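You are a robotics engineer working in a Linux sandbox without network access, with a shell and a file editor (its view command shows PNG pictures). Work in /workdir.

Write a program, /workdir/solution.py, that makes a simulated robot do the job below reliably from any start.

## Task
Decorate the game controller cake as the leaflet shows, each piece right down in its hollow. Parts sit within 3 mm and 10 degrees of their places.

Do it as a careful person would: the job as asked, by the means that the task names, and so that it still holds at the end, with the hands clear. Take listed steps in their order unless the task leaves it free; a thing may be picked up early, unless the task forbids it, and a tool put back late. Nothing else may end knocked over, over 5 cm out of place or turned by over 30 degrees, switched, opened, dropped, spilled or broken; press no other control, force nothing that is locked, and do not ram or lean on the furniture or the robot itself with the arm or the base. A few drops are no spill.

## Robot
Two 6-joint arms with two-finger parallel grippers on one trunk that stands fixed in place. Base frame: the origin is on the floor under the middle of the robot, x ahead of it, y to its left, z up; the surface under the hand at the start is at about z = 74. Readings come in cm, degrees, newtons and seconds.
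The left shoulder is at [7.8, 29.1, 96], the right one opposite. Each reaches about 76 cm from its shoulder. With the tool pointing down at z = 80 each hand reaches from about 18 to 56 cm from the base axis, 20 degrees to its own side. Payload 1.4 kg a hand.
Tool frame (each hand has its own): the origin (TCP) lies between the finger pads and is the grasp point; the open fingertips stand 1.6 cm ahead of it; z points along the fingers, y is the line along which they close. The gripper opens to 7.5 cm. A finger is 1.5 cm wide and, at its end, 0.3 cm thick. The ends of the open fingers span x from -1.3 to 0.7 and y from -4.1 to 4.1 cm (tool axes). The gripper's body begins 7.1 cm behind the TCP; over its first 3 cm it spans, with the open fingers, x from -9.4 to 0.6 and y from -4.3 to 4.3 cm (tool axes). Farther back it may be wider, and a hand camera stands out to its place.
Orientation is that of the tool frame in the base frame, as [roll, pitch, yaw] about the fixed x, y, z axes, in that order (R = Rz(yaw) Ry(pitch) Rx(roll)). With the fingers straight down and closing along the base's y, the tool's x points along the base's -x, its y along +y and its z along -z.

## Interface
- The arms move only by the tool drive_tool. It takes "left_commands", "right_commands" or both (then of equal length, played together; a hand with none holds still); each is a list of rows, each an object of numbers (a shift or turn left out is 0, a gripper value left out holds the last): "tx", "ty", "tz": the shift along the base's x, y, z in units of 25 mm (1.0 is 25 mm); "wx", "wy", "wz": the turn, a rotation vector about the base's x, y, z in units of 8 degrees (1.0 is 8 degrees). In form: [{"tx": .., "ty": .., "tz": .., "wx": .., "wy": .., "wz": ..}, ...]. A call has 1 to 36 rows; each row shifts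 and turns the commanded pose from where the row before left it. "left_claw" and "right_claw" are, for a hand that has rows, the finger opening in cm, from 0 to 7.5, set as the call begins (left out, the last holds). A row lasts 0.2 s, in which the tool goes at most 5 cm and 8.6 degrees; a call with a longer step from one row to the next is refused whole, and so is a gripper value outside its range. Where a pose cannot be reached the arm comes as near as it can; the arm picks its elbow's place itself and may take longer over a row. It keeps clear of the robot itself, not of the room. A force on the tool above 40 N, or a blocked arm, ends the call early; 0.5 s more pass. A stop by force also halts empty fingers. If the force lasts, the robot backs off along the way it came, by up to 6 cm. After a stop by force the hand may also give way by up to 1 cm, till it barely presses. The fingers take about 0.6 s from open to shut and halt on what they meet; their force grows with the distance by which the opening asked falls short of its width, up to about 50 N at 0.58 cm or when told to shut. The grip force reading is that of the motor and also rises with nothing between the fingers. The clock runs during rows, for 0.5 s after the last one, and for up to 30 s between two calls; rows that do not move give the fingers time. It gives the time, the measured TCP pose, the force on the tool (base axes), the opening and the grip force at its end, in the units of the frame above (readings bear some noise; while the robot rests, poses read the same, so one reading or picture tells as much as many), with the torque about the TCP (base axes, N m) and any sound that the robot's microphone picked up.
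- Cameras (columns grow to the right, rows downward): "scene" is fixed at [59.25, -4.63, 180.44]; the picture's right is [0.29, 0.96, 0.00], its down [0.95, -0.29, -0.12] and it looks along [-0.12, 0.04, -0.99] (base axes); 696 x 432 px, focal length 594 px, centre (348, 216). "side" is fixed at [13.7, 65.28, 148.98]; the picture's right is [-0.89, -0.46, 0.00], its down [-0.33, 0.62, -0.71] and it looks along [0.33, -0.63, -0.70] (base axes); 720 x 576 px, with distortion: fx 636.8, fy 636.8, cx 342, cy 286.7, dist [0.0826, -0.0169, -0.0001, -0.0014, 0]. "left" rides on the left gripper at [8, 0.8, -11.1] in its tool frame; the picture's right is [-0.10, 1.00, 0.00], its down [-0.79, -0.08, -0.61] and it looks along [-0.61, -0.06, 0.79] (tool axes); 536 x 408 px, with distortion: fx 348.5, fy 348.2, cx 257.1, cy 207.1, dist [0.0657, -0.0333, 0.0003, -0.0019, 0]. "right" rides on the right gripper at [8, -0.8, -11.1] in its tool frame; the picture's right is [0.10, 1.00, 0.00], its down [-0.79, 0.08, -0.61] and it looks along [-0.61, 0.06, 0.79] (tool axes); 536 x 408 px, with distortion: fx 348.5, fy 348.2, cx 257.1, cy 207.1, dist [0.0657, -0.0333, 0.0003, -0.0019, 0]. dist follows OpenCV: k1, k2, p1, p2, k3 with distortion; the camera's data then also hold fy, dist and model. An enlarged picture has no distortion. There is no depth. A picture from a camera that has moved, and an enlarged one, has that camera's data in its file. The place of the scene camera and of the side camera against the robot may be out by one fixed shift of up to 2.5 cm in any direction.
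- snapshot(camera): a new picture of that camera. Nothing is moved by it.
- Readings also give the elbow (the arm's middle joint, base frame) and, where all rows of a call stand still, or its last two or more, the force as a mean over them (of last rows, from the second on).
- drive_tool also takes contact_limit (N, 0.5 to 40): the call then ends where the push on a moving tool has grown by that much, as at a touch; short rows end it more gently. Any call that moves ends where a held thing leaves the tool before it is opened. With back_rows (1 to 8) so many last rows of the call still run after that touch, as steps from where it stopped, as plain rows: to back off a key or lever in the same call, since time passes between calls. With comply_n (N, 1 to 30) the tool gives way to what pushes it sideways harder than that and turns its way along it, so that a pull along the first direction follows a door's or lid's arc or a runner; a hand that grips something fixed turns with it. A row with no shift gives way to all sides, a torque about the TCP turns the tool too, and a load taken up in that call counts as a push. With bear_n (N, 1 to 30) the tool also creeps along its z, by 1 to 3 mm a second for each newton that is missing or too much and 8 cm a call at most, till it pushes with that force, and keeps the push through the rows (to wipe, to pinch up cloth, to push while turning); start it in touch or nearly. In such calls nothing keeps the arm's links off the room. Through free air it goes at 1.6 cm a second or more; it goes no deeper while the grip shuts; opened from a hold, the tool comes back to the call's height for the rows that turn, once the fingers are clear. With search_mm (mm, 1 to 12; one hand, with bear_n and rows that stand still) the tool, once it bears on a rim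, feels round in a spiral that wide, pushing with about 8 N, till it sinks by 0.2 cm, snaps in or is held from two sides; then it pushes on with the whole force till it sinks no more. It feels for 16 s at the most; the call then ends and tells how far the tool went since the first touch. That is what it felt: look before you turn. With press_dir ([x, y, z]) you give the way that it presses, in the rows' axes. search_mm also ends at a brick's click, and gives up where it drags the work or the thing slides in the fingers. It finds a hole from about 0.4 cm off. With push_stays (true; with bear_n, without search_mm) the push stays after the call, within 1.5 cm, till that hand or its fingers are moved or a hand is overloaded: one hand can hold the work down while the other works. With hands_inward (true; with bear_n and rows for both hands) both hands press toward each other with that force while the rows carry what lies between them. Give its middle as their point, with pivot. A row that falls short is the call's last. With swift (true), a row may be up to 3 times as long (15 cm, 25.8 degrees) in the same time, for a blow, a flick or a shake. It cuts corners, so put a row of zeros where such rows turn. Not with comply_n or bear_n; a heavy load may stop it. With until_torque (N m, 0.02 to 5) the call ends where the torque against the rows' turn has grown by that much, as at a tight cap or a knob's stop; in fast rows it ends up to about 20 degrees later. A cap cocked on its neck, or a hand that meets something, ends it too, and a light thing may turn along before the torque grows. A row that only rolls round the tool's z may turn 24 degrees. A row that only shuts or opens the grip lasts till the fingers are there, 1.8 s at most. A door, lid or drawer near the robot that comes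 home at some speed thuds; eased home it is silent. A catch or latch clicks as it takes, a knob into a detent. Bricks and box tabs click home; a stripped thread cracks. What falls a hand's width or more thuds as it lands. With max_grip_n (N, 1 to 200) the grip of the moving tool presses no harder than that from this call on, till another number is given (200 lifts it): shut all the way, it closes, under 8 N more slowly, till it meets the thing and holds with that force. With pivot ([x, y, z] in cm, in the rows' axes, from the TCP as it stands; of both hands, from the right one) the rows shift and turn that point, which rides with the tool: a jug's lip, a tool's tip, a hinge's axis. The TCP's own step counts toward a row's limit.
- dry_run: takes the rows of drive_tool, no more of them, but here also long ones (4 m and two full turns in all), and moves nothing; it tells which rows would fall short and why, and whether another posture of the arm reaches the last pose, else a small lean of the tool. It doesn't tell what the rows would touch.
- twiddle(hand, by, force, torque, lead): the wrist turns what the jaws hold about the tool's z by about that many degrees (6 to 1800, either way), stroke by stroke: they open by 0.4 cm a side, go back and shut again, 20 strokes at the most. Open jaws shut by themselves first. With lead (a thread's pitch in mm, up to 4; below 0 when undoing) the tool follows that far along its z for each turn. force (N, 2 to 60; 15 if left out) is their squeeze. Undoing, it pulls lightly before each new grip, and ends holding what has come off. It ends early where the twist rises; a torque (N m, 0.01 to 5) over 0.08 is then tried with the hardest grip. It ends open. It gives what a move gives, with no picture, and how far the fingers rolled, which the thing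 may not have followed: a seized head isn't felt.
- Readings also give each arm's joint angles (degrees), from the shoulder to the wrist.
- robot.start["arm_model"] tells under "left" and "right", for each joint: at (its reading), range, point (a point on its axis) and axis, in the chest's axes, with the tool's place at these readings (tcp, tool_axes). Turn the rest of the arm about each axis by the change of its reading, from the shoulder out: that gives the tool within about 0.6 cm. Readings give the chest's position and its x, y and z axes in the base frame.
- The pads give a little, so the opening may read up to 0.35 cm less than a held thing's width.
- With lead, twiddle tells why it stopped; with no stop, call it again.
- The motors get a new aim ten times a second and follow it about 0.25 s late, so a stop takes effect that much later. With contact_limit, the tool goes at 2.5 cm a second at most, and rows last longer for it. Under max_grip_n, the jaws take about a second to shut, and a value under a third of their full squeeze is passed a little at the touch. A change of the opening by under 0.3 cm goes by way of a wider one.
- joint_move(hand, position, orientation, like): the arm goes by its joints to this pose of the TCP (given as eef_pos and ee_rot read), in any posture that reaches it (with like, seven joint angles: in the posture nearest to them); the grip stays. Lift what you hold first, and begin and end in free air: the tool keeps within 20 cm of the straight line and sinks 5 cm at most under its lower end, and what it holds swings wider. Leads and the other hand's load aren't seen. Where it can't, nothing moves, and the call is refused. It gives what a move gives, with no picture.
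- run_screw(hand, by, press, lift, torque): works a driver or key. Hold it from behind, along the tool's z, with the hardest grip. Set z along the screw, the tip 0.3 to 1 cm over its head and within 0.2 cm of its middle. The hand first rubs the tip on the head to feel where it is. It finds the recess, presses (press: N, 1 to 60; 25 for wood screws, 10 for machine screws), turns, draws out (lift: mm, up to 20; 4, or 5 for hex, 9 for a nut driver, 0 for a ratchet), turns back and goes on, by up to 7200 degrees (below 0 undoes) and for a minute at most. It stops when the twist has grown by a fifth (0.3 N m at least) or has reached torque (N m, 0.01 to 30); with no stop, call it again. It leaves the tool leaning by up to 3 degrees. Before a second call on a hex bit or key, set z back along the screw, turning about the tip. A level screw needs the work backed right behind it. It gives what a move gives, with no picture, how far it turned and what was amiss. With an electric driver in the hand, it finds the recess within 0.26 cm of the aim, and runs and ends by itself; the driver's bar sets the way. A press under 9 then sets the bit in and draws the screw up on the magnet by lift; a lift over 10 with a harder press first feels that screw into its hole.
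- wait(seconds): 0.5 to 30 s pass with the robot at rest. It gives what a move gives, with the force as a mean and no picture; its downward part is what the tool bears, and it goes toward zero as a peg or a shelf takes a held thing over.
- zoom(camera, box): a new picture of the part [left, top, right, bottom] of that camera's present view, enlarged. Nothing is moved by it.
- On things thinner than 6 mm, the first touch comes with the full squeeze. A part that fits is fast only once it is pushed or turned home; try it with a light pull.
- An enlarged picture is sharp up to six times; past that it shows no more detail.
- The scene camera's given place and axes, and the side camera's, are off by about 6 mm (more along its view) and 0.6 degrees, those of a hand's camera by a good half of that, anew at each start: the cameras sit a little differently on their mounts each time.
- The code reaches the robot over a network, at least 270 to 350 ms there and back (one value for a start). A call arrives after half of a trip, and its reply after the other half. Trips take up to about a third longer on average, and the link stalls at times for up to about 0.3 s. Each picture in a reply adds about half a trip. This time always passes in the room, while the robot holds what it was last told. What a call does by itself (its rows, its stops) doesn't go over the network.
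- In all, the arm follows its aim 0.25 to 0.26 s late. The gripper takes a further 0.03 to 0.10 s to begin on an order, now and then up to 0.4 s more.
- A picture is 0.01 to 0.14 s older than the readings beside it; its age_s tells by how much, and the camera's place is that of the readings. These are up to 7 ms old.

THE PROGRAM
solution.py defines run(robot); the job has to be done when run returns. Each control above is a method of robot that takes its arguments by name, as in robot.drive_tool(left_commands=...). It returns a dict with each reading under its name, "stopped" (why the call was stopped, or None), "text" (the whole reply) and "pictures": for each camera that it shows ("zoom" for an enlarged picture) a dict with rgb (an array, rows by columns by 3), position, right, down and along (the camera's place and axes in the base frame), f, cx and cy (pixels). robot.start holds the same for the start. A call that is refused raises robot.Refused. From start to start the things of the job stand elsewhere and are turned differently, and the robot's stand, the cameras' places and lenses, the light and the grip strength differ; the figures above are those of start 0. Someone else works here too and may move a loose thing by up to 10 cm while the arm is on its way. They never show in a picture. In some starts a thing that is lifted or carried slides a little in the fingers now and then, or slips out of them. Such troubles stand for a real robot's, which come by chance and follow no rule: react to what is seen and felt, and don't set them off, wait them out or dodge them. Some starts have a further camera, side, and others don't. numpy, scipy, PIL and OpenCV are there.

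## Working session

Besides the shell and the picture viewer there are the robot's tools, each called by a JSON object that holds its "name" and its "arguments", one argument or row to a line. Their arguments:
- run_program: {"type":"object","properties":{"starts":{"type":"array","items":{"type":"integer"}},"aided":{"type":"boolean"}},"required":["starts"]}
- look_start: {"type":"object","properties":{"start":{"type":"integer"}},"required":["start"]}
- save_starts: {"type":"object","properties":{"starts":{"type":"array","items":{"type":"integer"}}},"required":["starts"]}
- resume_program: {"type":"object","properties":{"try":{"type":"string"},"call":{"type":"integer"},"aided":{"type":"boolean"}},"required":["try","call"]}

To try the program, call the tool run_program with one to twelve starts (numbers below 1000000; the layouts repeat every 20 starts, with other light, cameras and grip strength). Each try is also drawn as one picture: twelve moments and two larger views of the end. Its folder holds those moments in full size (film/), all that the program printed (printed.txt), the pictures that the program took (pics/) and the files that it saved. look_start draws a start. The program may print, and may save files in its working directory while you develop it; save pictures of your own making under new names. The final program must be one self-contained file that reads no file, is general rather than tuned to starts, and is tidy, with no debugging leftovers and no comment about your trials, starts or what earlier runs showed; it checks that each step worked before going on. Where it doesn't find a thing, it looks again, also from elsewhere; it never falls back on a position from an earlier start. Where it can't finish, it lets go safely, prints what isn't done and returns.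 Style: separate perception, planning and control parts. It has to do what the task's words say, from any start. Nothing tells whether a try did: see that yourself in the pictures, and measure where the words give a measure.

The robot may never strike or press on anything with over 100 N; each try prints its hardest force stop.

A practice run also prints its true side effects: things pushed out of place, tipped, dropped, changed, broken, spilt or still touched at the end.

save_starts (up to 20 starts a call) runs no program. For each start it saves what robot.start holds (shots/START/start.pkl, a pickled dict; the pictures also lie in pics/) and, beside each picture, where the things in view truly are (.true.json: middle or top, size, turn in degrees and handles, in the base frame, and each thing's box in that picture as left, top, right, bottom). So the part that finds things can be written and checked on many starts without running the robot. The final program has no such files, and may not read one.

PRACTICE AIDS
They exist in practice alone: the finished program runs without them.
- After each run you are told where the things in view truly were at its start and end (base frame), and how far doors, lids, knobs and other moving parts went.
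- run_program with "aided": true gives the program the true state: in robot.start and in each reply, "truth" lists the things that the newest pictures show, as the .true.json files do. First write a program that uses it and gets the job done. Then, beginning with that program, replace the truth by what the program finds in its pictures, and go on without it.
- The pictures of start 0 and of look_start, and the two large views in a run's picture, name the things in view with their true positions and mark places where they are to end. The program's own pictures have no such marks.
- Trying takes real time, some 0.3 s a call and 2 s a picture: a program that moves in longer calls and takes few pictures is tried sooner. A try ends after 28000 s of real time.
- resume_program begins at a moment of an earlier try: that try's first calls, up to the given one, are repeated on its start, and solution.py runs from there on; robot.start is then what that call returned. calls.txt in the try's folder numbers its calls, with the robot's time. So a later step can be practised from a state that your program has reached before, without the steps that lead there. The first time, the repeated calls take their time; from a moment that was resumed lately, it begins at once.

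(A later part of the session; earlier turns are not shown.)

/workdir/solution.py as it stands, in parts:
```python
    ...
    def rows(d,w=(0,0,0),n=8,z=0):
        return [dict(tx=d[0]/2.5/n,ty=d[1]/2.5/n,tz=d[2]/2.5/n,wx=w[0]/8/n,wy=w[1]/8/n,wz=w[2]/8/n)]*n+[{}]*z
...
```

```bash
cd /workdir; d=$(ls -d runs/* | tail -1); ls $d $d/pics; cut -c1-620 $d/printed.txt
```

```text
runs/004_start0:
calls.txt
film
film.png
log.pkl
pics
printed.txt
solution.py

runs/004_start0/pics:
000_left.json
000_left.png
000_right.json
000_right.png
000_scene.json
000_scene.png
000_side.json
000_side.png
005_zoom.json
005_zoom.png
007_zoom.json
007_zoom.png
008_zoom.json
008_zoom.png
027_left.json
027_left.png
028_side.json
028_side.png
drive_tool {} real 1.35 []
    time: 2.4 | left_eef_pos: [38.89, 15.63, 92.85] | left_ee_rot: [179.7, -0.3, -179.8] | left_wrist_force: [-8.2, 3.1, -3.0] | left_torque: [0.02, 0.08, 0.07] | left_gripper_width: 7.52 | left_finger_force: 0.0 | left_joint angles: [21.2, 29.5, 0.0, 79.0, 71.9, 90.2, 21.3] | left_elbow: [19.74, 24.43, 118.79] | right_eef_pos: [29.9, -14.62, 101.06] | right_ee_rot: [179.6, -0.2, -179.5] | right_wrist_force: [0.3, -1.2, 0.9] | right_torque: [0.01, -0.02, 0.0] | right_gripper_width: 7.51 | right_finger_force: 0.1 | right_joint angles: [28.3, 11.3, 0.0, 85.1, 83.5, 89.5, 27.9] | right_elbow: [12.27, -26.76, 121.84]
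drive_tool {'left_claw': 4} real 0.88 []
    time: 4.0 | left_eef_pos: [39.03, 15.6, 92.92] | left_ee_rot: [179.8, -0.1, 179.8] | left_wrist_force: [-7.9, 2.0, -1.5] | left_mean force: [-7.94, 2.14, -1.83] | left_torque: [0.01, 0.09, 0.08] | left_gripper_width: 4.0 | left_finger_force: 0.1 | left_joint angles: [21.1, 29.6, 0.0, 78.8, 71.8, 90.2, 21.0] | left_elbow: [19.74, 24.43, 118.79] | right_eef_pos: [29.9, -14.62, 101.06] | right_ee_rot: [179.6, -0.2, -179.5] | right_wrist_force: [0.1, -0.2, -0.5] | right_mean force: [-0.05, -0.17, 0.06] | right_torque: [0.0, -0.01, 0.01] | right_gripper_width: 7.51 | right_finger_force: 0.0 | right_joint angles: [
drive_tool {'left_claw': 2} real 0.9 []
    time: 5.7 | left_eef_pos: [39.05, 15.6, 92.92] | left_ee_rot: [179.8, -0.1, 179.9] | left_wrist_force: [-7.6, 2.3, -1.9] | left_mean force: [-7.06, 2.02, -1.65] | left_torque: [0.04, 0.07, 0.01] | left_gripper_width: 1.99 | left_finger_force: 0.1 | left_joint angles: [21.1, 29.6, 0.0, 78.8, 71.8, 90.2, 21.0] | left_elbow: [19.74, 24.43, 118.79] | right_eef_pos: [29.9, -14.62, 101.06] | right_ee_rot: [179.6, -0.2, -179.5] | right_wrist_force: [-0.4, -0.3, -0.1] | right_mean force: [-0.21, 0.08, -0.05] | right_torque: [-0.02, 0.01, 0.03] | right_gripper_width: 7.51 | right_finger_force: 0.0 | right_joint angles
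zoom {'camera': 'left', 'box': [180, 100, 340, 220]} real 1.61 ['zoom']
    3.36 times; it has an f, cx and cy of its own
drive_tool {'left_claw': 0} real 0.99 []
    time: 7.8 | left_eef_pos: [39.08, 15.59, 92.92] | left_ee_rot: [179.8, 0.0, 179.8] | left_wrist_force: [-5.0, 0.7, -0.9] | left_mean force: [-5.52, 1.56, -1.08] | left_torque: [0.02, 0.06, 0.04] | left_gripper_width: 0.0 | left_finger_force: 39.1 | left_joint angles: [21.1, 29.6, 0.0, 78.8, 71.8, 90.2, 21.0] | left_elbow: [19.74, 24.43, 118.79] | right_eef_pos: [29.9, -14.62, 101.06] | right_ee_rot: [179.6, -0.2, -179.5] | right_wrist_force: [-0.5, -0.8, -0.7] | right_mean force: [-0.05, -0.07, 0.1] | right_torque: [0.0, -0.02, -0.02] | right_gripper_width: 7.51 | right_finger_force: 0.0 | right_joint angles:
zoom {'camera': 'left', 'box': [180, 100, 340, 220]} real 1.24 ['zoom']
    3.36 times; it has an f, cx and cy of its own
zoom {'camera': 'side', 'box': [200, 200, 460, 400]} real 1.73 ['zoom']
    2.78 times; it has an f, cx and cy of its own
wait {'seconds': 1} real 1.03 []
    time: 10.6 | left_eef_pos: [39.06, 15.61, 92.92] | left_ee_rot: [179.8, 0.0, 179.8] | left_wrist_force: [-4.7, 1.4, -0.3] | left_mean force: [-4.76, 1.25, -0.63] | left_torque: [0.01, 0.07, 0.05] | left_gripper_width: 0.0 | left_finger_force: 39.0 | left_joint angles: [21.1, 29.6, 0.0, 78.8, 71.7, 90.2, 21.0] | left_elbow: [19.74, 24.43, 118.79] | right_eef_pos: [29.9, -14.62, 101.06] | right_ee_rot: [179.6, -0.2, -179.5] | right_wrist_force: [0.2, 1.2, -0.1] | right_mean force: [0.03, -0.04, 0.06] | right_torque: [-0.01, 0.02, 0.03] | right_gripper_width: 7.51 | right_finger_force: 0.1 | right_joint angles: 
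dry_run {} real 0.41 []
    left hand would fall short: row 3, 4, 5, 6, 7, 8 (row 3: joint 4 at its end (1 is at the shoulder); short by 3.2 cm and 0.0 degrees; no clear posture reaches the last pose from here)
drive_tool {} real 1.09 []
    time: 12.1 | left_eef_pos: [39.09, 15.62, 92.93] | left_ee_rot: [179.8, 0.0, 179.8] | left_wrist_force: [-8.9, 2.4, -2.6] | left_torque: [0.01, 0.05, 0.05] | left_gripper_width: 0.0 | left_finger_force: 38.3 | left_joint angles: [21.1, 29.6, 0.0, 78.7, 71.8, 90.2, 20.9] | left_elbow: [19.74, 24.43, 118.79] | right_eef_pos: [29.9, -14.62, 101.06] | right_ee_rot: [179.6, -0.2, -179.5] | right_wrist_force: [-0.1, 0.2, 0.5] | right_torque: [0.0, 0.02, -0.02] | right_gripper_width: 7.51 | right_finger_force: 0.1 | right_joint angles: [28.3, 11.3, 0.0, 85.1, 83.5, 89.5, 27.9] | right_elbow: [12.27, -26.76, 121.84] 
drive_tool {} real 0.7 []
    time: 13.2 | left_eef_pos: [39.21, 15.57, 92.93] | left_ee_rot: [179.8, 0.1, 179.8] | left_wrist_force: [-10.1, 2.9, -1.7] | left_torque: [0.02, 0.05, 0.08] | left_gripper_width: 0.0 | left_finger_force: 38.5 | left_joint angles: [21.1, 29.8, 0.0, 78.4, 71.8, 90.2, 20.8] | left_elbow: [19.95, 24.62, 119.03] | right_eef_pos: [29.9, -14.62, 101.06] | right_ee_rot: [179.6, -0.2, -179.5] | right_wrist_force: [0.8, 0.3, -0.4] | right_torque: [-0.01, -0.01, 0.0] | right_gripper_width: 7.51 | right_finger_force: 0.1 | right_joint angles: [28.3, 11.3, 0.0, 85.1, 83.5, 89.5, 27.9] | right_elbow: [12.27, -26.76, 121.84
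drive_tool {} real 0.68 []
    time: 14.3 | left_eef_pos: [39.36, 15.52, 92.92] | left_ee_rot: [179.9, 0.2, 179.8] | left_wrist_force: [-9.5, 2.1, -2.8] | left_torque: [0.05, 0.0, 0.07] | left_gripper_width: 0.0 | left_finger_force: 39.0 | left_joint angles: [21.1, 30.0, 0.0, 78.0, 71.8, 90.2, 20.8] | left_elbow: [20.14, 24.28, 119.02] | right_eef_pos: [29.9, -14.62, 101.06] | right_ee_rot: [179.6, -0.2, -179.5] | right_wrist_force: [-0.7, -0.2, 0.9] | right_torque: [0.0, -0.01, 0.0] | right_gripper_width: 7.51 | right_finger_force: 0.0 | right_joint angles: [28.3, 11.3, 0.0, 85.1, 83.5, 89.5, 27.9] | right_elbow: [12.27, -26.76, 121.84] |
drive_tool {} real 0.64 []
    time: 15.3 | left_eef_pos: [39.6, 15.48, 92.94] | left_ee_rot: [180.0, 0.4, 179.9] | left_wrist_force: [-10.2, 3.2, -2.1] | left_torque: [-0.02, -0.01, 0.06] | left_gripper_width: 0.0 | left_finger_force: 38.4 | left_joint angles: [21.0, 30.4, 0.0, 77.3, 71.9, 90.2, 20.9] | left_elbow: [20.67, 24.44, 119.08] | right_eef_pos: [29.9, -14.62, 101.06] | right_ee_rot: [179.6, -0.2, -179.5] | right_wrist_force: [1.0, 0.1, -0.1] | right_torque: [-0.03, 0.02, -0.02] | right_gripper_width: 7.51 | right_finger_force: 0.0 | right_joint angles: [28.3, 11.3, 0.0, 85.1, 83.5, 89.5, 27.9] | right_elbow: [12.27, -26.76, 121.
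drive_tool {} real 0.65 []
    time: 16.4 | left_eef_pos: [39.65, 15.48, 92.9] | left_ee_rot: [179.9, 0.4, 179.9] | left_wrist_force: [-9.0, 3.0, -2.9] | left_torque: [-0.01, 0.0, 0.06] | left_gripper_width: 0.0 | left_finger_force: 38.2 | left_joint angles: [21.0, 30.6, 0.0, 77.2, 71.9, 90.2, 20.9] | left_elbow: [20.57, 24.5, 118.9] | right_eef_pos: [29.9, -14.62, 101.06] | right_ee_rot: [179.6, -0.2, -179.5] | right_wrist_force: [-0.3, 0.3, 0.0] | right_torque: [0.03, 0.03, 0.02] | right_gripper_width: 7.51 | right_finger_force: 0.1 | right_joint angles: [28.3, 11.3, 0.0, 85.1, 83.5, 89.5, 27.9] | right_elbow: [12.27, -26.76, 121.84] | l
drive_tool {} real 1.15 []
    time: 17.5 | left_eef_pos: [39.74, 15.52, 92.9] | left_ee_rot: [180.0, 0.4, -180.0] | left_wrist_force: [-9.7, 2.2, -2.5] | left_torque: [-0.03, -0.08, 0.08] | left_gripper_width: 0.0 | left_finger_force: 38.5 | left_joint angles: [20.9, 30.7, 0.0, 77.0, 71.9, 90.2, 20.8] | left_elbow: [20.46, 24.6, 118.79] | right_eef_pos: [29.9, -14.62, 101.06] | right_ee_rot: [179.6, -0.2, -179.5] | right_wrist_force: [0.5, 0.0, 0.0] | right_torque: [0.01, 0.04, 0.02] | right_gripper_width: 7.51 | right_finger_force: 0.1 | right_joint angles: [28.3, 11.3, 0.0, 85.1, 83.5, 89.5, 27.9] | right_elbow: [12.27, -26.76, 121.84] 
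drive_tool {} real 0.64 []
    time: 18.5 | left_eef_pos: [39.75, 15.52, 92.9] | left_ee_rot: [180.0, 0.5, -180.0] | left_wrist_force: [-9.1, 2.4, -2.8] | left_torque: [-0.02, -0.03, 0.09] | left_gripper_width: 0.0 | left_finger_force: 38.8 | left_joint angles: [20.9, 30.7, 0.0, 77.0, 71.9, 90.2, 20.8] | left_elbow: [20.46, 24.6, 118.79] | right_eef_pos: [29.9, -14.62, 101.06] | right_ee_rot: [179.6, -0.2, -179.5] | right_wrist_force: [0.0, 0.2, -0.8] | right_torque: [0.02, 0.0, 0.02] | right_gripper_width: 7.51 | right_finger_force: 0.1 | right_joint angles: [28.3, 11.3, 0.0, 85.1, 83.5, 89.5, 27.9] | right_elbow: [12.27, -26.76, 121.84] 
drive_tool {} real 0.69 []
    time: 19.6 | left_eef_pos: [39.82, 15.63, 92.92] | left_ee_rot: [-180.0, 0.5, -179.9] | left_wrist_force: [-7.2, 2.1, -2.6] | left_torque: [0.0, -0.02, 0.06] | left_gripper_width: 0.0 | left_finger_force: 38.8 | left_joint angles: [20.7, 30.7, 0.0, 76.9, 71.9, 90.2, 20.7] | left_elbow: [20.46, 24.6, 118.79] | right_eef_pos: [29.9, -14.62, 101.06] | right_ee_rot: [179.6, -0.2, -179.5] | right_wrist_force: [0.1, 0.2, 0.6] | right_torque: [0.02, -0.01, -0.01] | right_gripper_width: 7.51 | right_finger_force: 0.0 | right_joint angles: [28.3, 11.3, 0.0, 85.1, 83.5, 89.5, 27.9] | right_elbow: [12.27, -26.76, 121.84
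drive_tool {} real 0.66 []
    time: 20.6 | left_eef_pos: [39.85, 15.66, 92.92] | left_ee_rot: [-180.0, 0.5, -179.9] | left_wrist_force: [-8.5, 2.1, -2.2] | left_torque: [0.01, -0.01, 0.1] | left_gripper_width: 0.0 | left_finger_force: 38.2 | left_joint angles: [20.6, 30.7, 0.0, 76.9, 71.9, 90.2, 20.7] | left_elbow: [20.46, 24.6, 118.79] | right_eef_pos: [29.9, -14.62, 101.06] | right_ee_rot: [179.6, -0.2, -179.5] | right_wrist_force: [0.5, -0.6, -0.6] | right_torque: [0.0, 0.01, 0.01] | right_gripper_width: 7.51 | right_finger_force: 0.1 | right_joint angles: [28.3, 11.3, 0.0, 85.1, 83.5, 89.5, 27.9] | right_elbow: [12.27, -26.76, 121.84]
drive_tool {} real 0.87 []
    time: 21.7 | left_eef_pos: [39.91, 15.8, 92.92] | left_ee_rot: [-180.0, 0.5, -179.9] | left_wrist_force: [-6.4, 1.5, -1.2] | left_torque: [0.0, 0.0, 0.09] | left_gripper_width: 0.0 | left_finger_force: 37.8 | left_joint angles: [20.4, 30.7, 0.0, 76.9, 71.9, 90.2, 20.5] | left_elbow: [20.61, 24.64, 118.58] | right_eef_pos: [29.9, -14.62, 101.06] | right_ee_rot: [179.6, -0.2, -179.5] | right_wrist_force: [-0.5, 0.1, 0.1] | right_torque: [-0.03, 0.03, 0.03] | right_gripper_width: 7.51 | right_finger_force: 0.0 | right_joint angles: [28.3, 11.3, 0.0, 85.1, 83.5, 89.5, 27.9] | right_elbow: [12.27, -26.76, 121.84] 
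drive_tool {} real 1.19 []
    time: 22.7 | left_eef_pos: [39.93, 15.82, 92.92] | left_ee_rot: [-180.0, 0.5, -179.9] | left_wrist_force: [-6.5, 0.8, -1.1] | left_torque: [0.0, -0.05, 0.06] | left_gripper_width: 0.0 | left_finger_force: 38.8 | left_joint angles: [20.4, 30.7, 0.0, 76.9, 71.9, 90.2, 20.4] | left_elbow: [20.61, 24.64, 118.58] | right_eef_pos: [29.9, -14.62, 101.06] | right_ee_rot: [179.6, -0.2, -179.5] | right_wrist_force: [-0.6, -0.4, -0.7] | right_torque: [0.03, 0.02, 0.01] | right_gripper_width: 7.51 | right_finger_force: 0.1 | right_joint angles: [28.3, 11.3, 0.0, 85.1, 83.5, 89.5, 27.9] | right_elbow: [12.27, -26.76, 121.
drive_tool {} real 0.63 []
    time: 23.8 | left_eef_pos: [39.98, 15.95, 92.92] | left_ee_rot: [-180.0, 0.5, -179.9] | left_wrist_force: [-6.6, 0.7, -2.4] | left_torque: [0.0, -0.02, 0.07] | left_gripper_width: 0.0 | left_finger_force: 38.8 | left_joint angles: [20.2, 30.8, 0.0, 76.9, 71.9, 90.2, 20.3] | left_elbow: [20.61, 24.64, 118.58] | right_eef_pos: [29.9, -14.62, 101.06] | right_ee_rot: [179.6, -0.2, -179.5] | right_wrist_force: [-1.0, 0.1, 0.8] | right_torque: [0.0, 0.0, 0.0] | right_gripper_width: 7.51 | right_finger_force: 0.0 | right_joint angles: [28.3, 11.3, 0.0, 85.1, 83.5, 89.5, 27.9] | right_elbow: [12.27, -26.76, 121.84] |
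joint_move {'hand': 'left', 'position': [50, 10, 86], 'orientation': [180, 25, 150]} real 0.79 []
    time: 25.1 | left_eef_pos: [48.38, 10.77, 86.33] | left_ee_rot: [-178.9, 20.8, 154.3] | left_wrist_force: [0.3, -0.5, 2.6] | left_torque: [0.11, 0.1, 0.09] | left_gripper_width: 0.0 | left_finger_force: 38.3 | left_joint angles: [24.0, 36.8, 0.0, 82.6, 39.9, 88.3, -1.6] | left_elbow: [21.95, 22.72, 117.26] | right_eef_pos: [29.9, -14.62, 101.06] | right_ee_rot: [179.6, -0.2, -179.5] | right_wrist_force: [0.2, 0.7, -0.6] | right_torque: [-0.03, 0.02, -0.03] | right_gripper_width: 7.51 | right_finger_force: 0.0 | right_joint angles: [28.3, 11.3, 0.0, 85.1, 83.5, 89.5, 27.9] | right_elbow: [12.27, -26.76, 121.84
snapshot {'camera': 'left'} real 1.25 ['left']
    taken
snapshot {'camera': 'side'} real 1.74 ['side']
    taken
```

View /workdir/view/a.png

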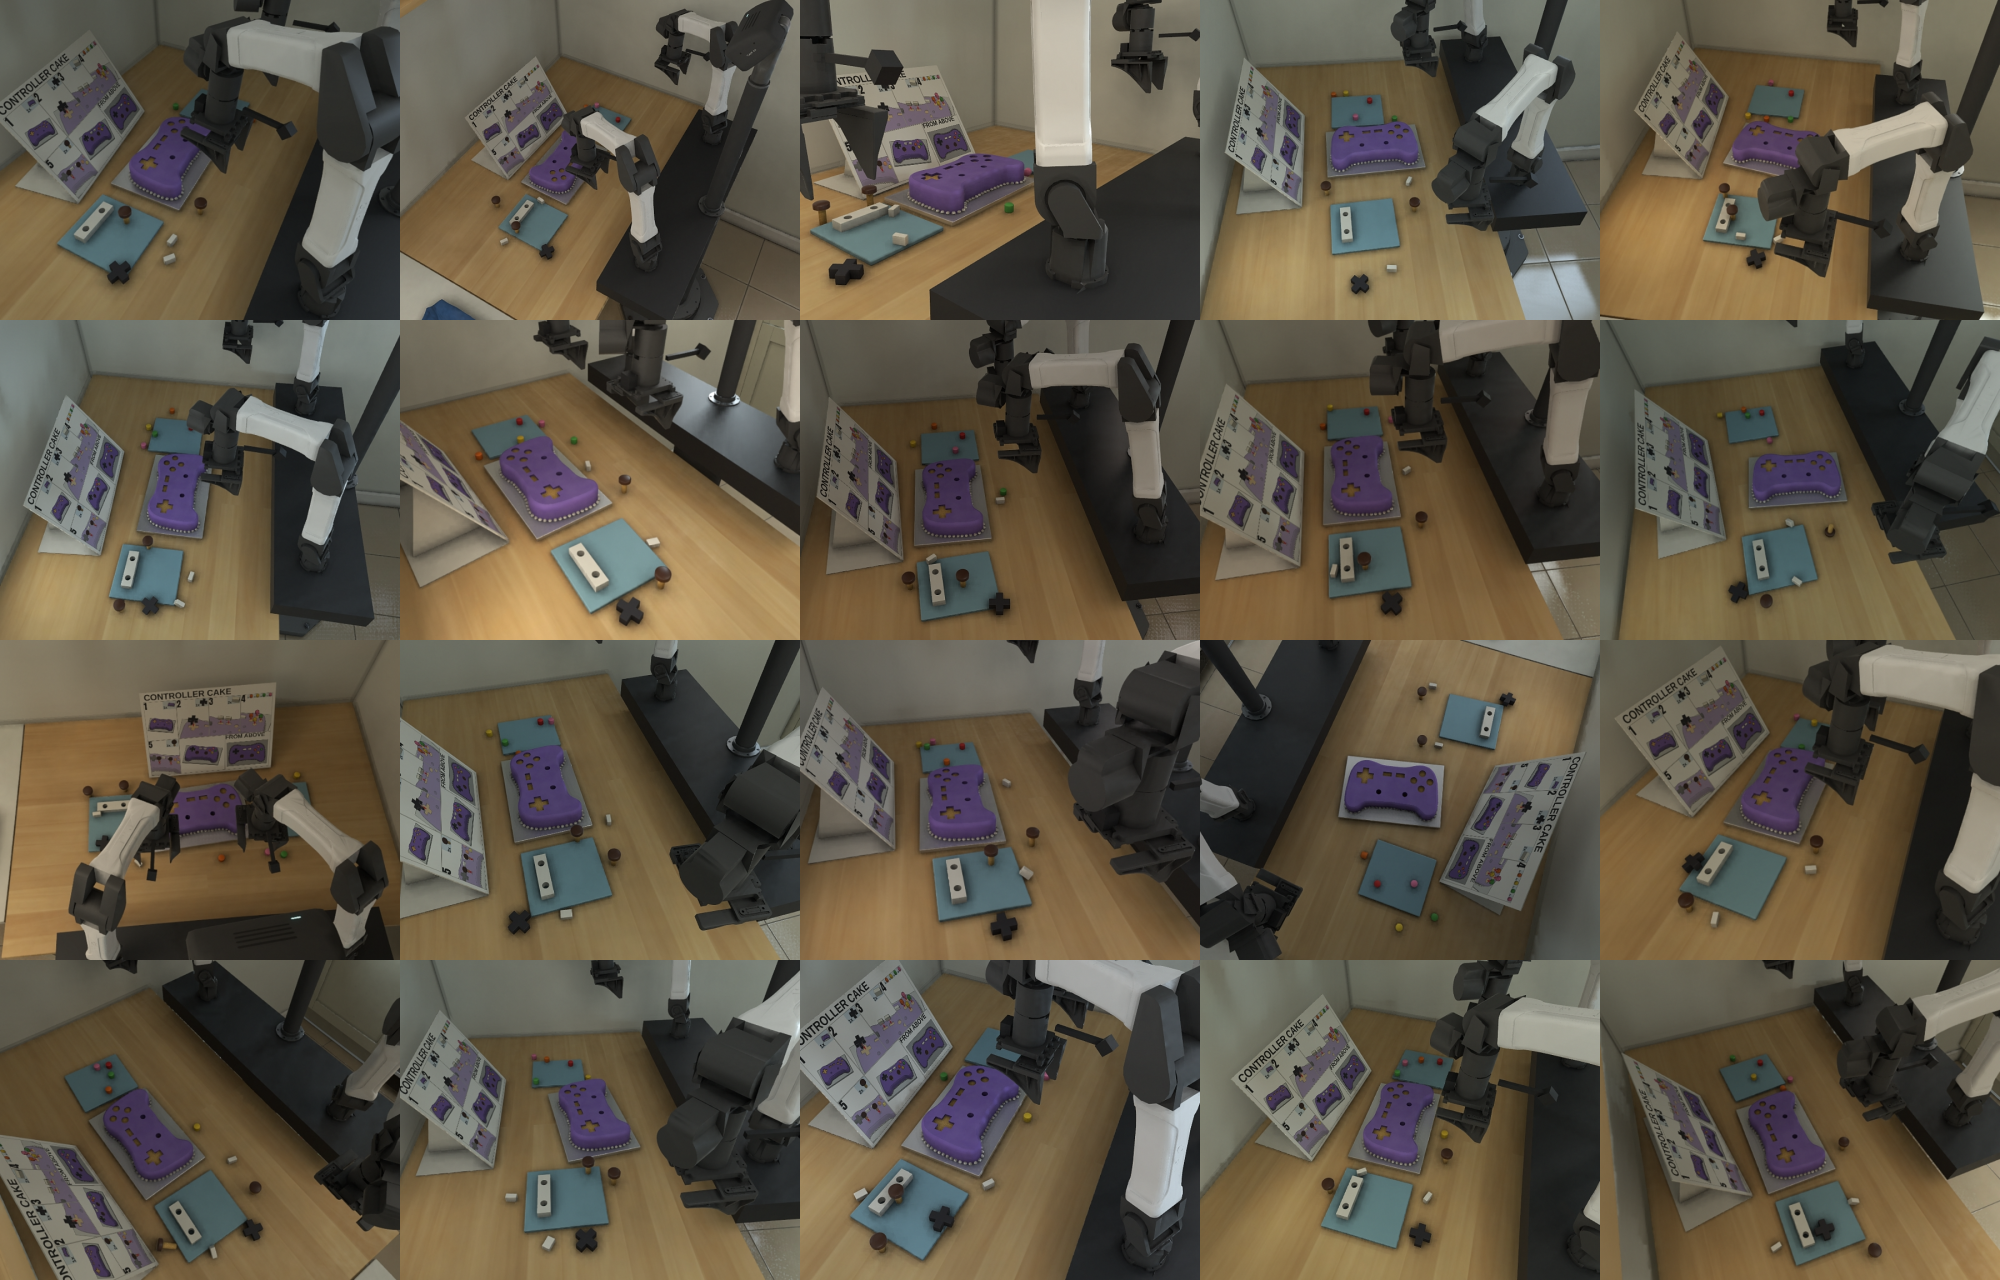

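```bash
cd /workdir; cat > mont.py <<'EOF'
import sys,cv2,numpy as np
def mont(files,out,cols=3,h=None):
    a=[cv2.imread(f) if isinstance(f,str) else f for f in files]
    if h: a=[cv2.resize(x,(int(x.shape[1]*h/x.shape[0]),h),interpolation=cv2.INTER_AREA) for x in a]
    H=max(x.shape[0] for x in a);W=max(x.shape[1] for x in a)
    b=[]
    for x,f in zip(a,files):
        x=cv2.copyMakeBorder(x,0,H-x.shape[0],0,W-x.shape[1],0)
        if isinstance(f,str): cv2.putText(x,f.split('/')[-1][:-4],(4,14),0,.5,(0,255,255),1)
        b.append(x)
    while len(b)%cols:b.append(b[0]*0)
    cv2.imwrite(out,np.vstack([np.hstack(b[j:j+cols]) for j in range(0,len(b),cols)]))
if __name__=='__main__':
    mont(sys.argv[3:],'view/a.png',int(sys.argv[1]),int(sys.argv[2]))
EOF
p=runs/004_start0/pics; python3 mont.py 3 0 $p/005_zoom.png $p/007_zoom.png $p/027_left.png $p/008_zoom.png $p/028_side.png; cat $p/005_zoom.json
```

```text
{"position": [31.01, 16.34, 103.93], "right": [0.0995, 0.995, 0.0024], "down": [0.7876, -0.0802, 0.611], "along": [0.6081, -0.059, -0.7916], "f": 1171.3, "cx": 257.9, "cy": 361.5, "age_s": 0.103}
```

View /workdir/view/a.png

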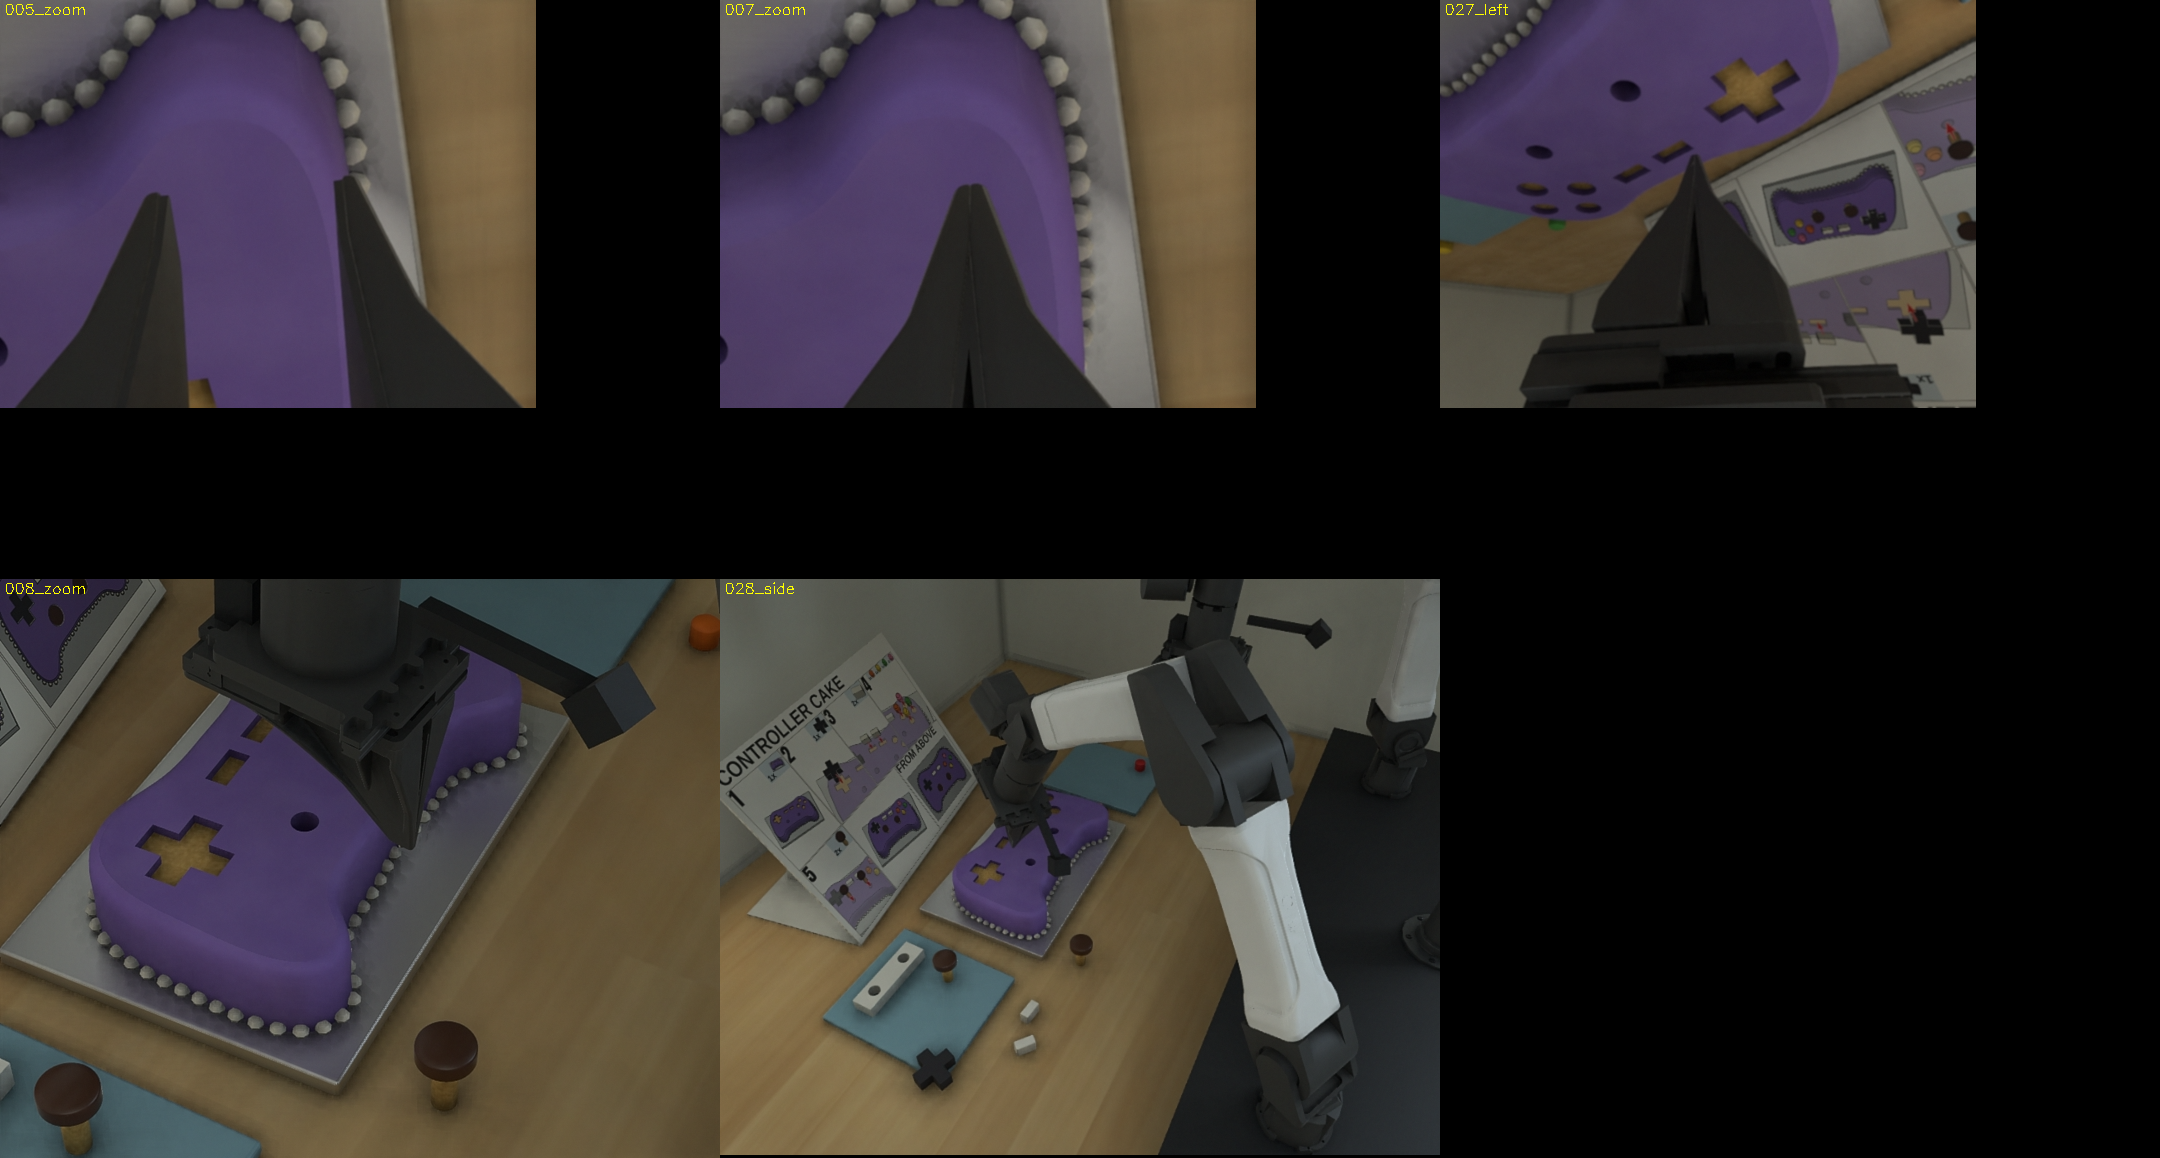

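```bash
cd /workdir; python3 -c "
import pickle,numpy as np
np.set_printoptions(precision=3,suppress=True,linewidth=160)
for i in (0,1,4,9,13):
    s=pickle.load(open(f'shots/{i}/start.pkl','rb'))
    for h in ('left','right'):
        m=s['arm_model'][h]; P=np.array(m['point']);A=np.array(m['axis']);q=m['at']
        u=P[1]-P[0];r=np.hypot(*u[:2]); rad=np.array([u[0],u[1],0])/r
        rad=np.cross(A[1],[0,0,1.])
        az=np.degrees(np.arctan2(rad[1],rad[0]))
        a=P[3]-P[1]; b=P[4]-P[3]
        # wrist: closest pt of axis5 & 6
        t=np.linalg.lstsq(np.c_[A[5],-A[6]],P[6]-P[5],rcond=None)[0]; W=P[5]+t[0]*A[5]
        R=np.array(m['tool_axes']).T
        c=W-P[4]
        ang=lambda v:np.degrees(np.arctan2(v[2],v@rad))
        print(i,h,np.array([az,q[0],r,np.linalg.norm(a),np.linalg.norm(b),np.linalg.norm(c),ang(a)+q[1],ang(b)-ang(a)-q[3],ang(c)-ang(b)+q[4]]),R.T@(np.array(m['tcp'])-W),R.T@A[6],P[0],(W-P[0])@A[1], np.degrees(np.arcsin(R[:,2]@A[1])),q[5],np.degrees(np.arctan2(A[5]@R[:,1],-A[5]@R[:,0])),q[6])
"

```

```text
0 left [ -27.277   27.28     2.004   26.401   25.229    7.401   90.018 -177.34   -13.74 ] [ 4.401 -0.001 16.626] [-0. -0. -1.] [ 6.   30.   -4.09] -0.002245000000002466 0.08649431456306987 90.08 -26.89329324815397 26.89
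0 right [  28.367   28.36     2.      26.396   25.221    7.404   89.99  -156.458  -13.785] [ 4.402  0.009 16.63 ] [ 0. -0.  1.] [  6.   -30.    -4.09] -0.005750999999999737 0.46481940177633324 89.53 -152.1406736523742 27.86
1 left [ -27.757   27.76     1.999   26.396   25.219    7.396   89.994 -175.888  -13.725] [ 4.408  0.002 16.627] [-0.  0. -1.] [ 6.   30.   -4.09] 0.0035020000000003577 0.3847738453745247 90.39 -27.257103641312085 27.26
1 right [ -30.458  -30.46     2.003   26.399   25.232    7.396   90.012 -185.737  -13.857] [ 4.394 -0.005 16.637] [0. 0. 1.] [  6.   -30.    -4.09] 0.00031137437911144537 -0.6113638710711295 90.61 150.06999257725175 -29.93
4 left [  29.598  -29.59     2.002   26.404   25.231    7.403   90.016 -158.981  -13.819] [ 4.391  0.003 16.634] [ 0. -0. -1.] [ 6.   30.   -4.09] -0.0025829999999952523 0.5079199869393403 90.51 28.980663180371163 -28.98
4 right [ -36.776  -36.78     2.      26.396   25.225    7.404   90.005 -186.971  -13.738] [ 4.408  0.005 16.627] [ 0. -0.  1.] [  6.   -30.    -4.09] 0.0010479999999971539 0.10328486583589648 89.9 143.65933865854547 -36.34
9 left [  44.267  -44.26     1.994   26.399   25.218    7.4     89.978 -188.292  -13.77 ] [ 4.401 -0.    16.633] [ 0. -0. -1.] [ 6.   30.   -4.09] -0.0047740000000032 0.2126279906122193 90.21 43.76303991436305 -43.76
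9 right [ -22.452  -22.45     2.      26.403   25.221    7.405   89.992 -168.597  -13.802] [ 4.398 -0.003 16.631] [-0. -0.  1.] [  6.   -30.    -4.09] 0.0017288685483231934 -0.11837717539705701 90.12 157.93311930305168 -22.07
13 left [  27.134  -27.13     1.999   26.404   25.232    7.39    90.005 -162.932  -13.755] [ 4.403  0.002 16.635] [-0.  0. -1.] [ 6.   30.   -4.09] -0.001358999999996544 0.1676419604719942 90.17 26.553292996242384 -26.56
13 right [ -39.481  -39.48     2.004   26.403   25.222    7.397   90.014 -185.821  -13.711] [ 4.405  0.006 16.63 ] [0. 0. 1.] [  6.   -30.    -4.09] -0.0011559999999986802 -0.31143732681536873 90.31 141.03831560545046 -38.96
```

```bash
mkdir -p /workdir/src /workdir/exp; cd /workdir; cat > src/a_geometry.py <<'EOF'
import itertools
from dataclasses import dataclass, field

import cv2
import numpy as np
from scipy import ndimage
from scipy.spatial import ConvexHull
from scipy.spatial.transform import Rotation

# =====================================================================================================================
# Geometry. Lengths are in cm, angles in radians, poses are 4 x 4 matrices.
# =====================================================================================================================

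DEG = np.pi / 180
EX, EY, EZ = np.eye(3)


def unit(v):
    v = np.asarray(v, float)
    return v / np.maximum(np.linalg.norm(v, axis=-1, keepdims=True), 1e-12)


def turn(vector):
    """Rotation matrix (or matrices) of a rotation vector (or vectors)."""
    return Rotation.from_rotvec(np.asarray(vector, float)).as_matrix()


def turn_vector(matrix):
    return Rotation.from_matrix(matrix).as_rotvec()


def about(axis, angle):
    """Rotations about the x, y or z axis (0, 1 or 2) by an array of angles."""
    c, s = np.cos(angle), np.sin(angle)
    i, j = (axis + 1) % 3, (axis + 2) % 3
    matrix = np.zeros(np.shape(angle) + (3, 3))
    matrix[..., axis, axis] = 1
    matrix[..., i, i], matrix[..., i, j], matrix[..., j, i], matrix[..., j, j] = c, -s, s, c
    return matrix


def pose(rotation=np.eye(3), position=np.zeros(3)):
    rotation, position = np.asarray(rotation, float), np.asarray(position, float)
    matrix = np.zeros(np.broadcast_shapes(rotation.shape[:-2], position.shape[:-1]) + (4, 4))
    matrix[..., :3, :3], matrix[..., :3, 3], matrix[..., 3, 3] = rotation, position, 1
    return matrix


def inverse(matrix):
    rotation = np.swapaxes(matrix[..., :3, :3], -1, -2)
    return pose(rotation, -(rotation @ matrix[..., :3, 3:])[..., 0])


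def carry(matrix, points):
    """The points of a frame, seen from outside it."""
    return np.asarray(points, float) @ np.swapaxes(matrix[..., :3, :3], -1, -2) + matrix[..., None, :3, 3]


def shifted(matrix, shift):
    return pose(matrix[..., :3, :3], matrix[..., :3, 3] + shift)


def nudged(matrix, step):
    """The pose shifted by step[:3] and turned about its own origin by step[3:], both in outer axes."""
    return pose(turn(step[3:]) @ matrix[:3, :3], matrix[:3, 3] + step[:3])


def difference(to, start):
    """The step that nudges the pose `start` to the pose `to`."""
    return np.r_[to[:3, 3] - start[:3, 3], turn_vector(to[:3, :3] @ start[:3, :3].T)]


def angle_between(a, b):
    return np.arccos(np.clip(np.sum(unit(a) * unit(b), -1), -1, 1))


def wrapped(angle):
    return (angle + np.pi) % (2 * np.pi) - np.pi


class Kinematics:
    """Closed-form kinematics of one arm.

    Its six angles are the swing, three pitches, the side lean and the roll; all are signed alike for both arms.
    """

    DOWN = np.diag([-1.0, 1.0, -1.0])
    MOVING = [0, 1, 3, 4, 5, 6]

    def __init__(self, model, chest):
        points, axes = np.array(model["point"])[self.MOVING], np.array(model["axis"])[self.MOVING]
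        tool = np.array(model["tool_axes"]).T
        out = np.cross(axes[1], EZ)
        along = np.linalg.lstsq(np.c_[axes[4], -axes[5]], points[5] - points[4], rcond=None)[0][0]
        wrist = points[4] + along * axes[4]
        links = [points[2] - points[1], points[3] - points[2], wrist - points[3]]
        self.base = np.r_[points[0, :2], points[1, 2]] + chest
        self.offset = (points[1] - points[0]) @ out
        self.lengths = np.linalg.norm(links, axis=1)
        self.tcp = tool.T @ (model["tcp"] - wrist)
        self.sign = np.sign([axes[0, 2], 1, 1, 1, axes[4] @ np.cross(links[2], axes[1]), -axes[5] @ tool[:, 2]])
        self.zero = np.array([0, 0, 0, 0, 90, 0])
        at = self.from_readings(model["at"])
        self.crank = at[1] + at[2] - np.arctan2(links[1] @ out, links[1][2])
        ends = [self.from_readings(end) for end in np.array(model["range"]).T]
        self.low, self.high = np.min(ends, 0), np.max(ends, 0)

    def from_readings(self, degrees):
        return self.sign * (np.array(degrees)[self.MOVING] - self.zero) * DEG

    def joints(self, q):
        """Places of the shoulder, the elbow, the wrist's pitch joint and the wrist's centre: (..., 4, 3)."""
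        out = np.stack([np.cos(q[..., 0]), np.sin(q[..., 0]), 0 * q[..., 0]], -1)
        pitches = np.cumsum(q[..., 1:4], -1) - [0, self.crank, 0]
        links = self.lengths[:, None] * (np.sin(pitches)[..., None] * out[..., None, :] + np.cos(pitches)[..., None] * EZ)
        shoulder = (self.base + self.offset * out)[..., None, :]
        return np.concatenate([shoulder, shoulder + np.cumsum(links, -2)], -2)

    def forward(self, q):
        q = np.asarray(q, float)
        rotation = (about(2, q[..., 0]) @ about(1, q[..., 1:4].sum(-1) - np.pi) @ about(0, q[..., 4])
                    @ about(2, q[..., 5]) @ self.DOWN)
        return pose(rotation, self.joints(q)[..., 3, :] + rotation @ self.tcp)

    def solve(self, tool):
        """Elbow-up angles for tool poses; NaN where the arm is too short."""
        wrist = tool[..., :3, 3] - tool[..., :3, :3] @ self.tcp - self.base
        swing = np.arctan2(wrist[..., 1], wrist[..., 0])
        m = about(2, -swing) @ tool[..., :3, :3] @ self.DOWN
        pitch = np.arctan2(m[..., 0, 2], m[..., 2, 2]) + np.pi
        lean, roll = -np.arcsin(np.clip(m[..., 1, 2], -1, 1)), np.arctan2(m[..., 1, 0], m[..., 1, 1])
        a, b, c = self.lengths
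        out = np.hypot(wrist[..., 0], wrist[..., 1]) - self.offset - c * np.sin(pitch)
        up = wrist[..., 2] - c * np.cos(pitch)
        cosine = (out ** 2 + up ** 2 - a * a - b * b) / (2 * a * b)
        bend = np.arccos(np.where(np.abs(cosine) <= 1, cosine, np.nan))
        shoulder = np.arctan2(out, up) - np.arctan2(b * np.sin(bend), a + b * np.cos(bend))
        elbow = bend + self.crank
        return np.stack([swing, shoulder, elbow, pitch - shoulder - elbow, lean, roll], -1)

    def room(self, q):
        """How far each angle is from the nearer end of its range; the elbow's range ends where it is straight."""
        low = np.maximum(self.low, np.where(np.arange(6) == 2, self.crank + 18 * DEG, -np.inf))
        return np.nan_to_num(np.minimum(q - low, self.high - q), nan=-1.0)
EOF
python3 - <<'EOF'
import sys; sys.path.insert(0,'src')
from a_geometry import *
import pickle
np.set_printoptions(precision=3,suppress=True,linewidth=160)
s=pickle.load(open('shots/0/start.pkl','rb'))
L=pickle.load(open('runs/004_start0/log.pkl','rb'))
for h in ('left','right'):
    K=Kinematics(s['arm_model'][h],np.array(s['chest position']))
    print(K.sign,K.crank/DEG,K.low/DEG,K.high/DEG,K.tcp,K.lengths)
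    for n,kw,r in (L[0],L[1],L[-3]):
        T=pose(Rotation.from_euler('xyz',r[h+'_ee_rot'],degrees=True).as_matrix(),r[h+'_eef_pos'])
        q=K.from_readings(r[h+'_joint angles'])
        print(difference(K.forward(q),T)/[1,1,1,DEG,DEG,DEG],(K.solve(T)-q)/DEG, np.abs(K.forward(K.solve(T))-T).max())
EOF
```

```text
[-1.  1.  1.  1.  1.  1.] 13.75797718201719 [-173.  -88.    2.  -88.  -88. -118.] [148. 118. 175.  88.  88. 118.] [ 4.401 -0.001 16.626] [26.401 25.229  7.401]
[ 0.013 -0.032  0.05   0.032  0.    -0.1  ] [ 0.059 -0.065  0.212 -0.159 -0.03   0.041] 3.3306690738754696e-16
[ 0.017  0.033 -0.014  0.058  0.015  0.1  ] [-0.042 -0.042  0.03  -0.023 -0.049 -0.058] 1.7763568394002505e-15
[-0.051 -0.008 -0.009  0.031  0.053 -0.008] [ 0.038  0.037 -0.072 -0.025 -0.017 -0.026] 7.105427357601002e-15
[ 1.  1.  1.  1. -1. -1.] 13.772248566893445 [-148.  -88.    2.  -88.  -88. -118.] [173. 118. 175.  88.  88. 118.] [ 4.402  0.009 16.63 ] [26.396 25.221  7.404]
[ 0.014  0.015  0.049  0.089 -0.054 -0.099] [ 0.028  0.035  0.079 -0.023 -0.053  0.071] 7.105427357601002e-15
[ 0.014  0.015  0.049  0.089 -0.054 -0.099] [ 0.028  0.035  0.079 -0.023 -0.053  0.071] 7.105427357601002e-15
[ 0.014  0.015  0.049  0.089 -0.054 -0.099] [ 0.028  0.035  0.079 -0.023 -0.053  0.071] 7.105427357601002e-15
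```

```bash
cd /workdir; df -h . | tail -1; cat > exp/base.py <<'EOF'

import pickle, time
np.set_printoptions(precision=2,suppress=True,linewidth=160)
def strip(r):
    return {k:(v if k!='pictures' else {c:{a:b for a,b in p.items() if a!='rgb'} for c,p in v.items()}) for k,v in r.items() if k!='text' or len(v)<200 or r.get('stopped')}
def rd(r,h): return pose(Rotation.from_euler('xyz',r[h+'_ee_rot'],degrees=True).as_matrix(),r[h+'_eef_pos'])
def proj(p, P):
    d=np.array(P,float)-p['position']
    z=d@p['along']
    return np.array([p['cx']+p['f']*(d@p['right'])/z,p['cy']+p['f']*(d@p['down'])/z])
def tool(pos,lean=0,az=0,yaw=0):
    return pose(about(2,az*DEG)@about(1,-lean*DEG)@about(2,(yaw-az)*DEG)@Kinematics.DOWN,pos)
class X:
    def __init__(s,robot):
        s.robot=robot; s.st=robot.start; s.log=[('start',{},strip(s.st),None)]; s.r=s.st
        s.K={h:Kinematics(s.st['arm_model'][h],np.array(s.st['chest position'])) for h in('left','right')}
        s.cmd={h:s.K[h].solve(rd(s.st,h)) for h in s.K}
    def call(s,name,tag=None,**kw):
        r=getattr(s.robot,name)(**kw)
        s.log.append((name,kw,strip(r),dict(cmd={h:q.copy() for h,q in s.cmd.items()},tag=tag)))
        if 'time' in r and 'left_eef_pos' in r: s.r=r
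        if r.get('stopped'): print('STOP',r['stopped'])
        return r
    def q(s,h): return s.K[h].solve(rd(s.r,h))
    def path(s,h,qs,tag=None,**kw):
        K=s.K[h]; T=K.forward(s.cmd[h]); rows=[]
        for q in qs:
            U=K.forward(q); d=difference(U,T); T=U
            rows.append(dict(zip(('tx','ty','tz','wx','wy','wz'),map(float,np.r_[d[:3]/2.5,d[3:]/8/DEG]))))
        s.cmd[h]=np.array(qs[-1])
        return s.call('drive_tool',tag,**{h+'_commands':rows},**kw)
    def goq(s,h,q,hold=0,tag=None,step=3.,**kw):
        K=s.K[h]; d=difference(K.forward(q),K.forward(s.cmd[h]))
        n=int(max(np.linalg.norm(d[:3])/step,np.linalg.norm(d[3:])/DEG/6,np.abs(q-s.cmd[h]).max()/DEG/6))+1
        return s.path(h,list(np.linspace(s.cmd[h],q,n+1)[1:])+[q]*hold,tag,**kw)
    def go(s,h,T,**kw):
        q=s.K[h].solve(T)
        if s.K[h].room(q).min()<0: print('unreachable',T[:3,3],q/DEG); return None
        return s.goq(h,q,**kw)
    def zoom(s,cam,P,k,tag=None):
        p=s.st['pictures'][cam]; H,W=p['rgb'].shape[:2]
        c=proj(p,P) if len(P)==3 else np.array(P,float)
        c=np.clip(c,[W/2/k,H/2/k],[W-W/2/k,H-H/2/k])
        return s.call('zoom',tag,camera=cam,box=[float(c[0]-W/2/k),float(c[1]-H/2/k),float(c[0]+W/2/k),float(c[1]+H/2/k)])
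    def save(s): pickle.dump(s.log,open('log.pkl','wb'))
EOF
cat > exp/e2.py <<'EOF'

def run(robot):
    x=X(robot); rng=np.random.default_rng(1)
    cake=[t for t in x.st['truth'] if 'cake' in t['name']][0]
    C=pose(about(2,cake['yaw']*DEG),np.r_[cake['centre'][:2],80])
    x.go('left',tool([25,45,97],yaw=30)); x.go('right',tool([25,-45,97],yaw=-30))
    for u in (-7,7): x.zoom('scene',carry(C,[[u,0,0]])[0],6,'cake')
    x.zoom('scene',C[:3,3],3,'cake')
    for h,sg in (('left',1),('right',-1)):
        K=x.K[h]; n=0
        x.go(h,tool([40,sg*20,97]))
        while n<26:
            P=carry(C,[[rng.uniform(-9,9),rng.uniform(-3,5),rng.uniform(4,10)]])[0]
            az=np.degrees(np.arctan2(P[1]-sg*30,P[0]-6))
            T=tool(P,rng.uniform(0,35),az+rng.uniform(-50,50),az+rng.uniform(-60,60))
            if K.room(K.solve(T)).min()<3*DEG: continue
            if carry(T,[[9.5,0,-11]])[0,2]<86: continue
            x.go(h,T,hold=1,tag='view'); x.call('snapshot','view',camera=h); n+=1
        # staircase
        q0=K.solve(tool(C[:3,3]+[-2,0,7],20,-sg*25,-sg*25)); x.goq(h,q0)
        for i,k in enumerate(list(range(1,9))+list(range(7,-9,-1))+list(range(-7,1))):
            x.goq(h,q0+k*DEG*np.array([.3,.4,.4,.5,.5,.5]),tag='stair')
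            if i%2==1: x.call('snapshot','stair',camera=h)
        x.go(h,tool([40,sg*20,97])); x.go(h,tool([25,sg*45,97],yaw=sg*30))
    x.save()
EOF
cat src/a_geometry.py exp/base.py exp/e2.py > solution.py
```

```text
/dev/vda        252G  1.5G   80G   2% /
```

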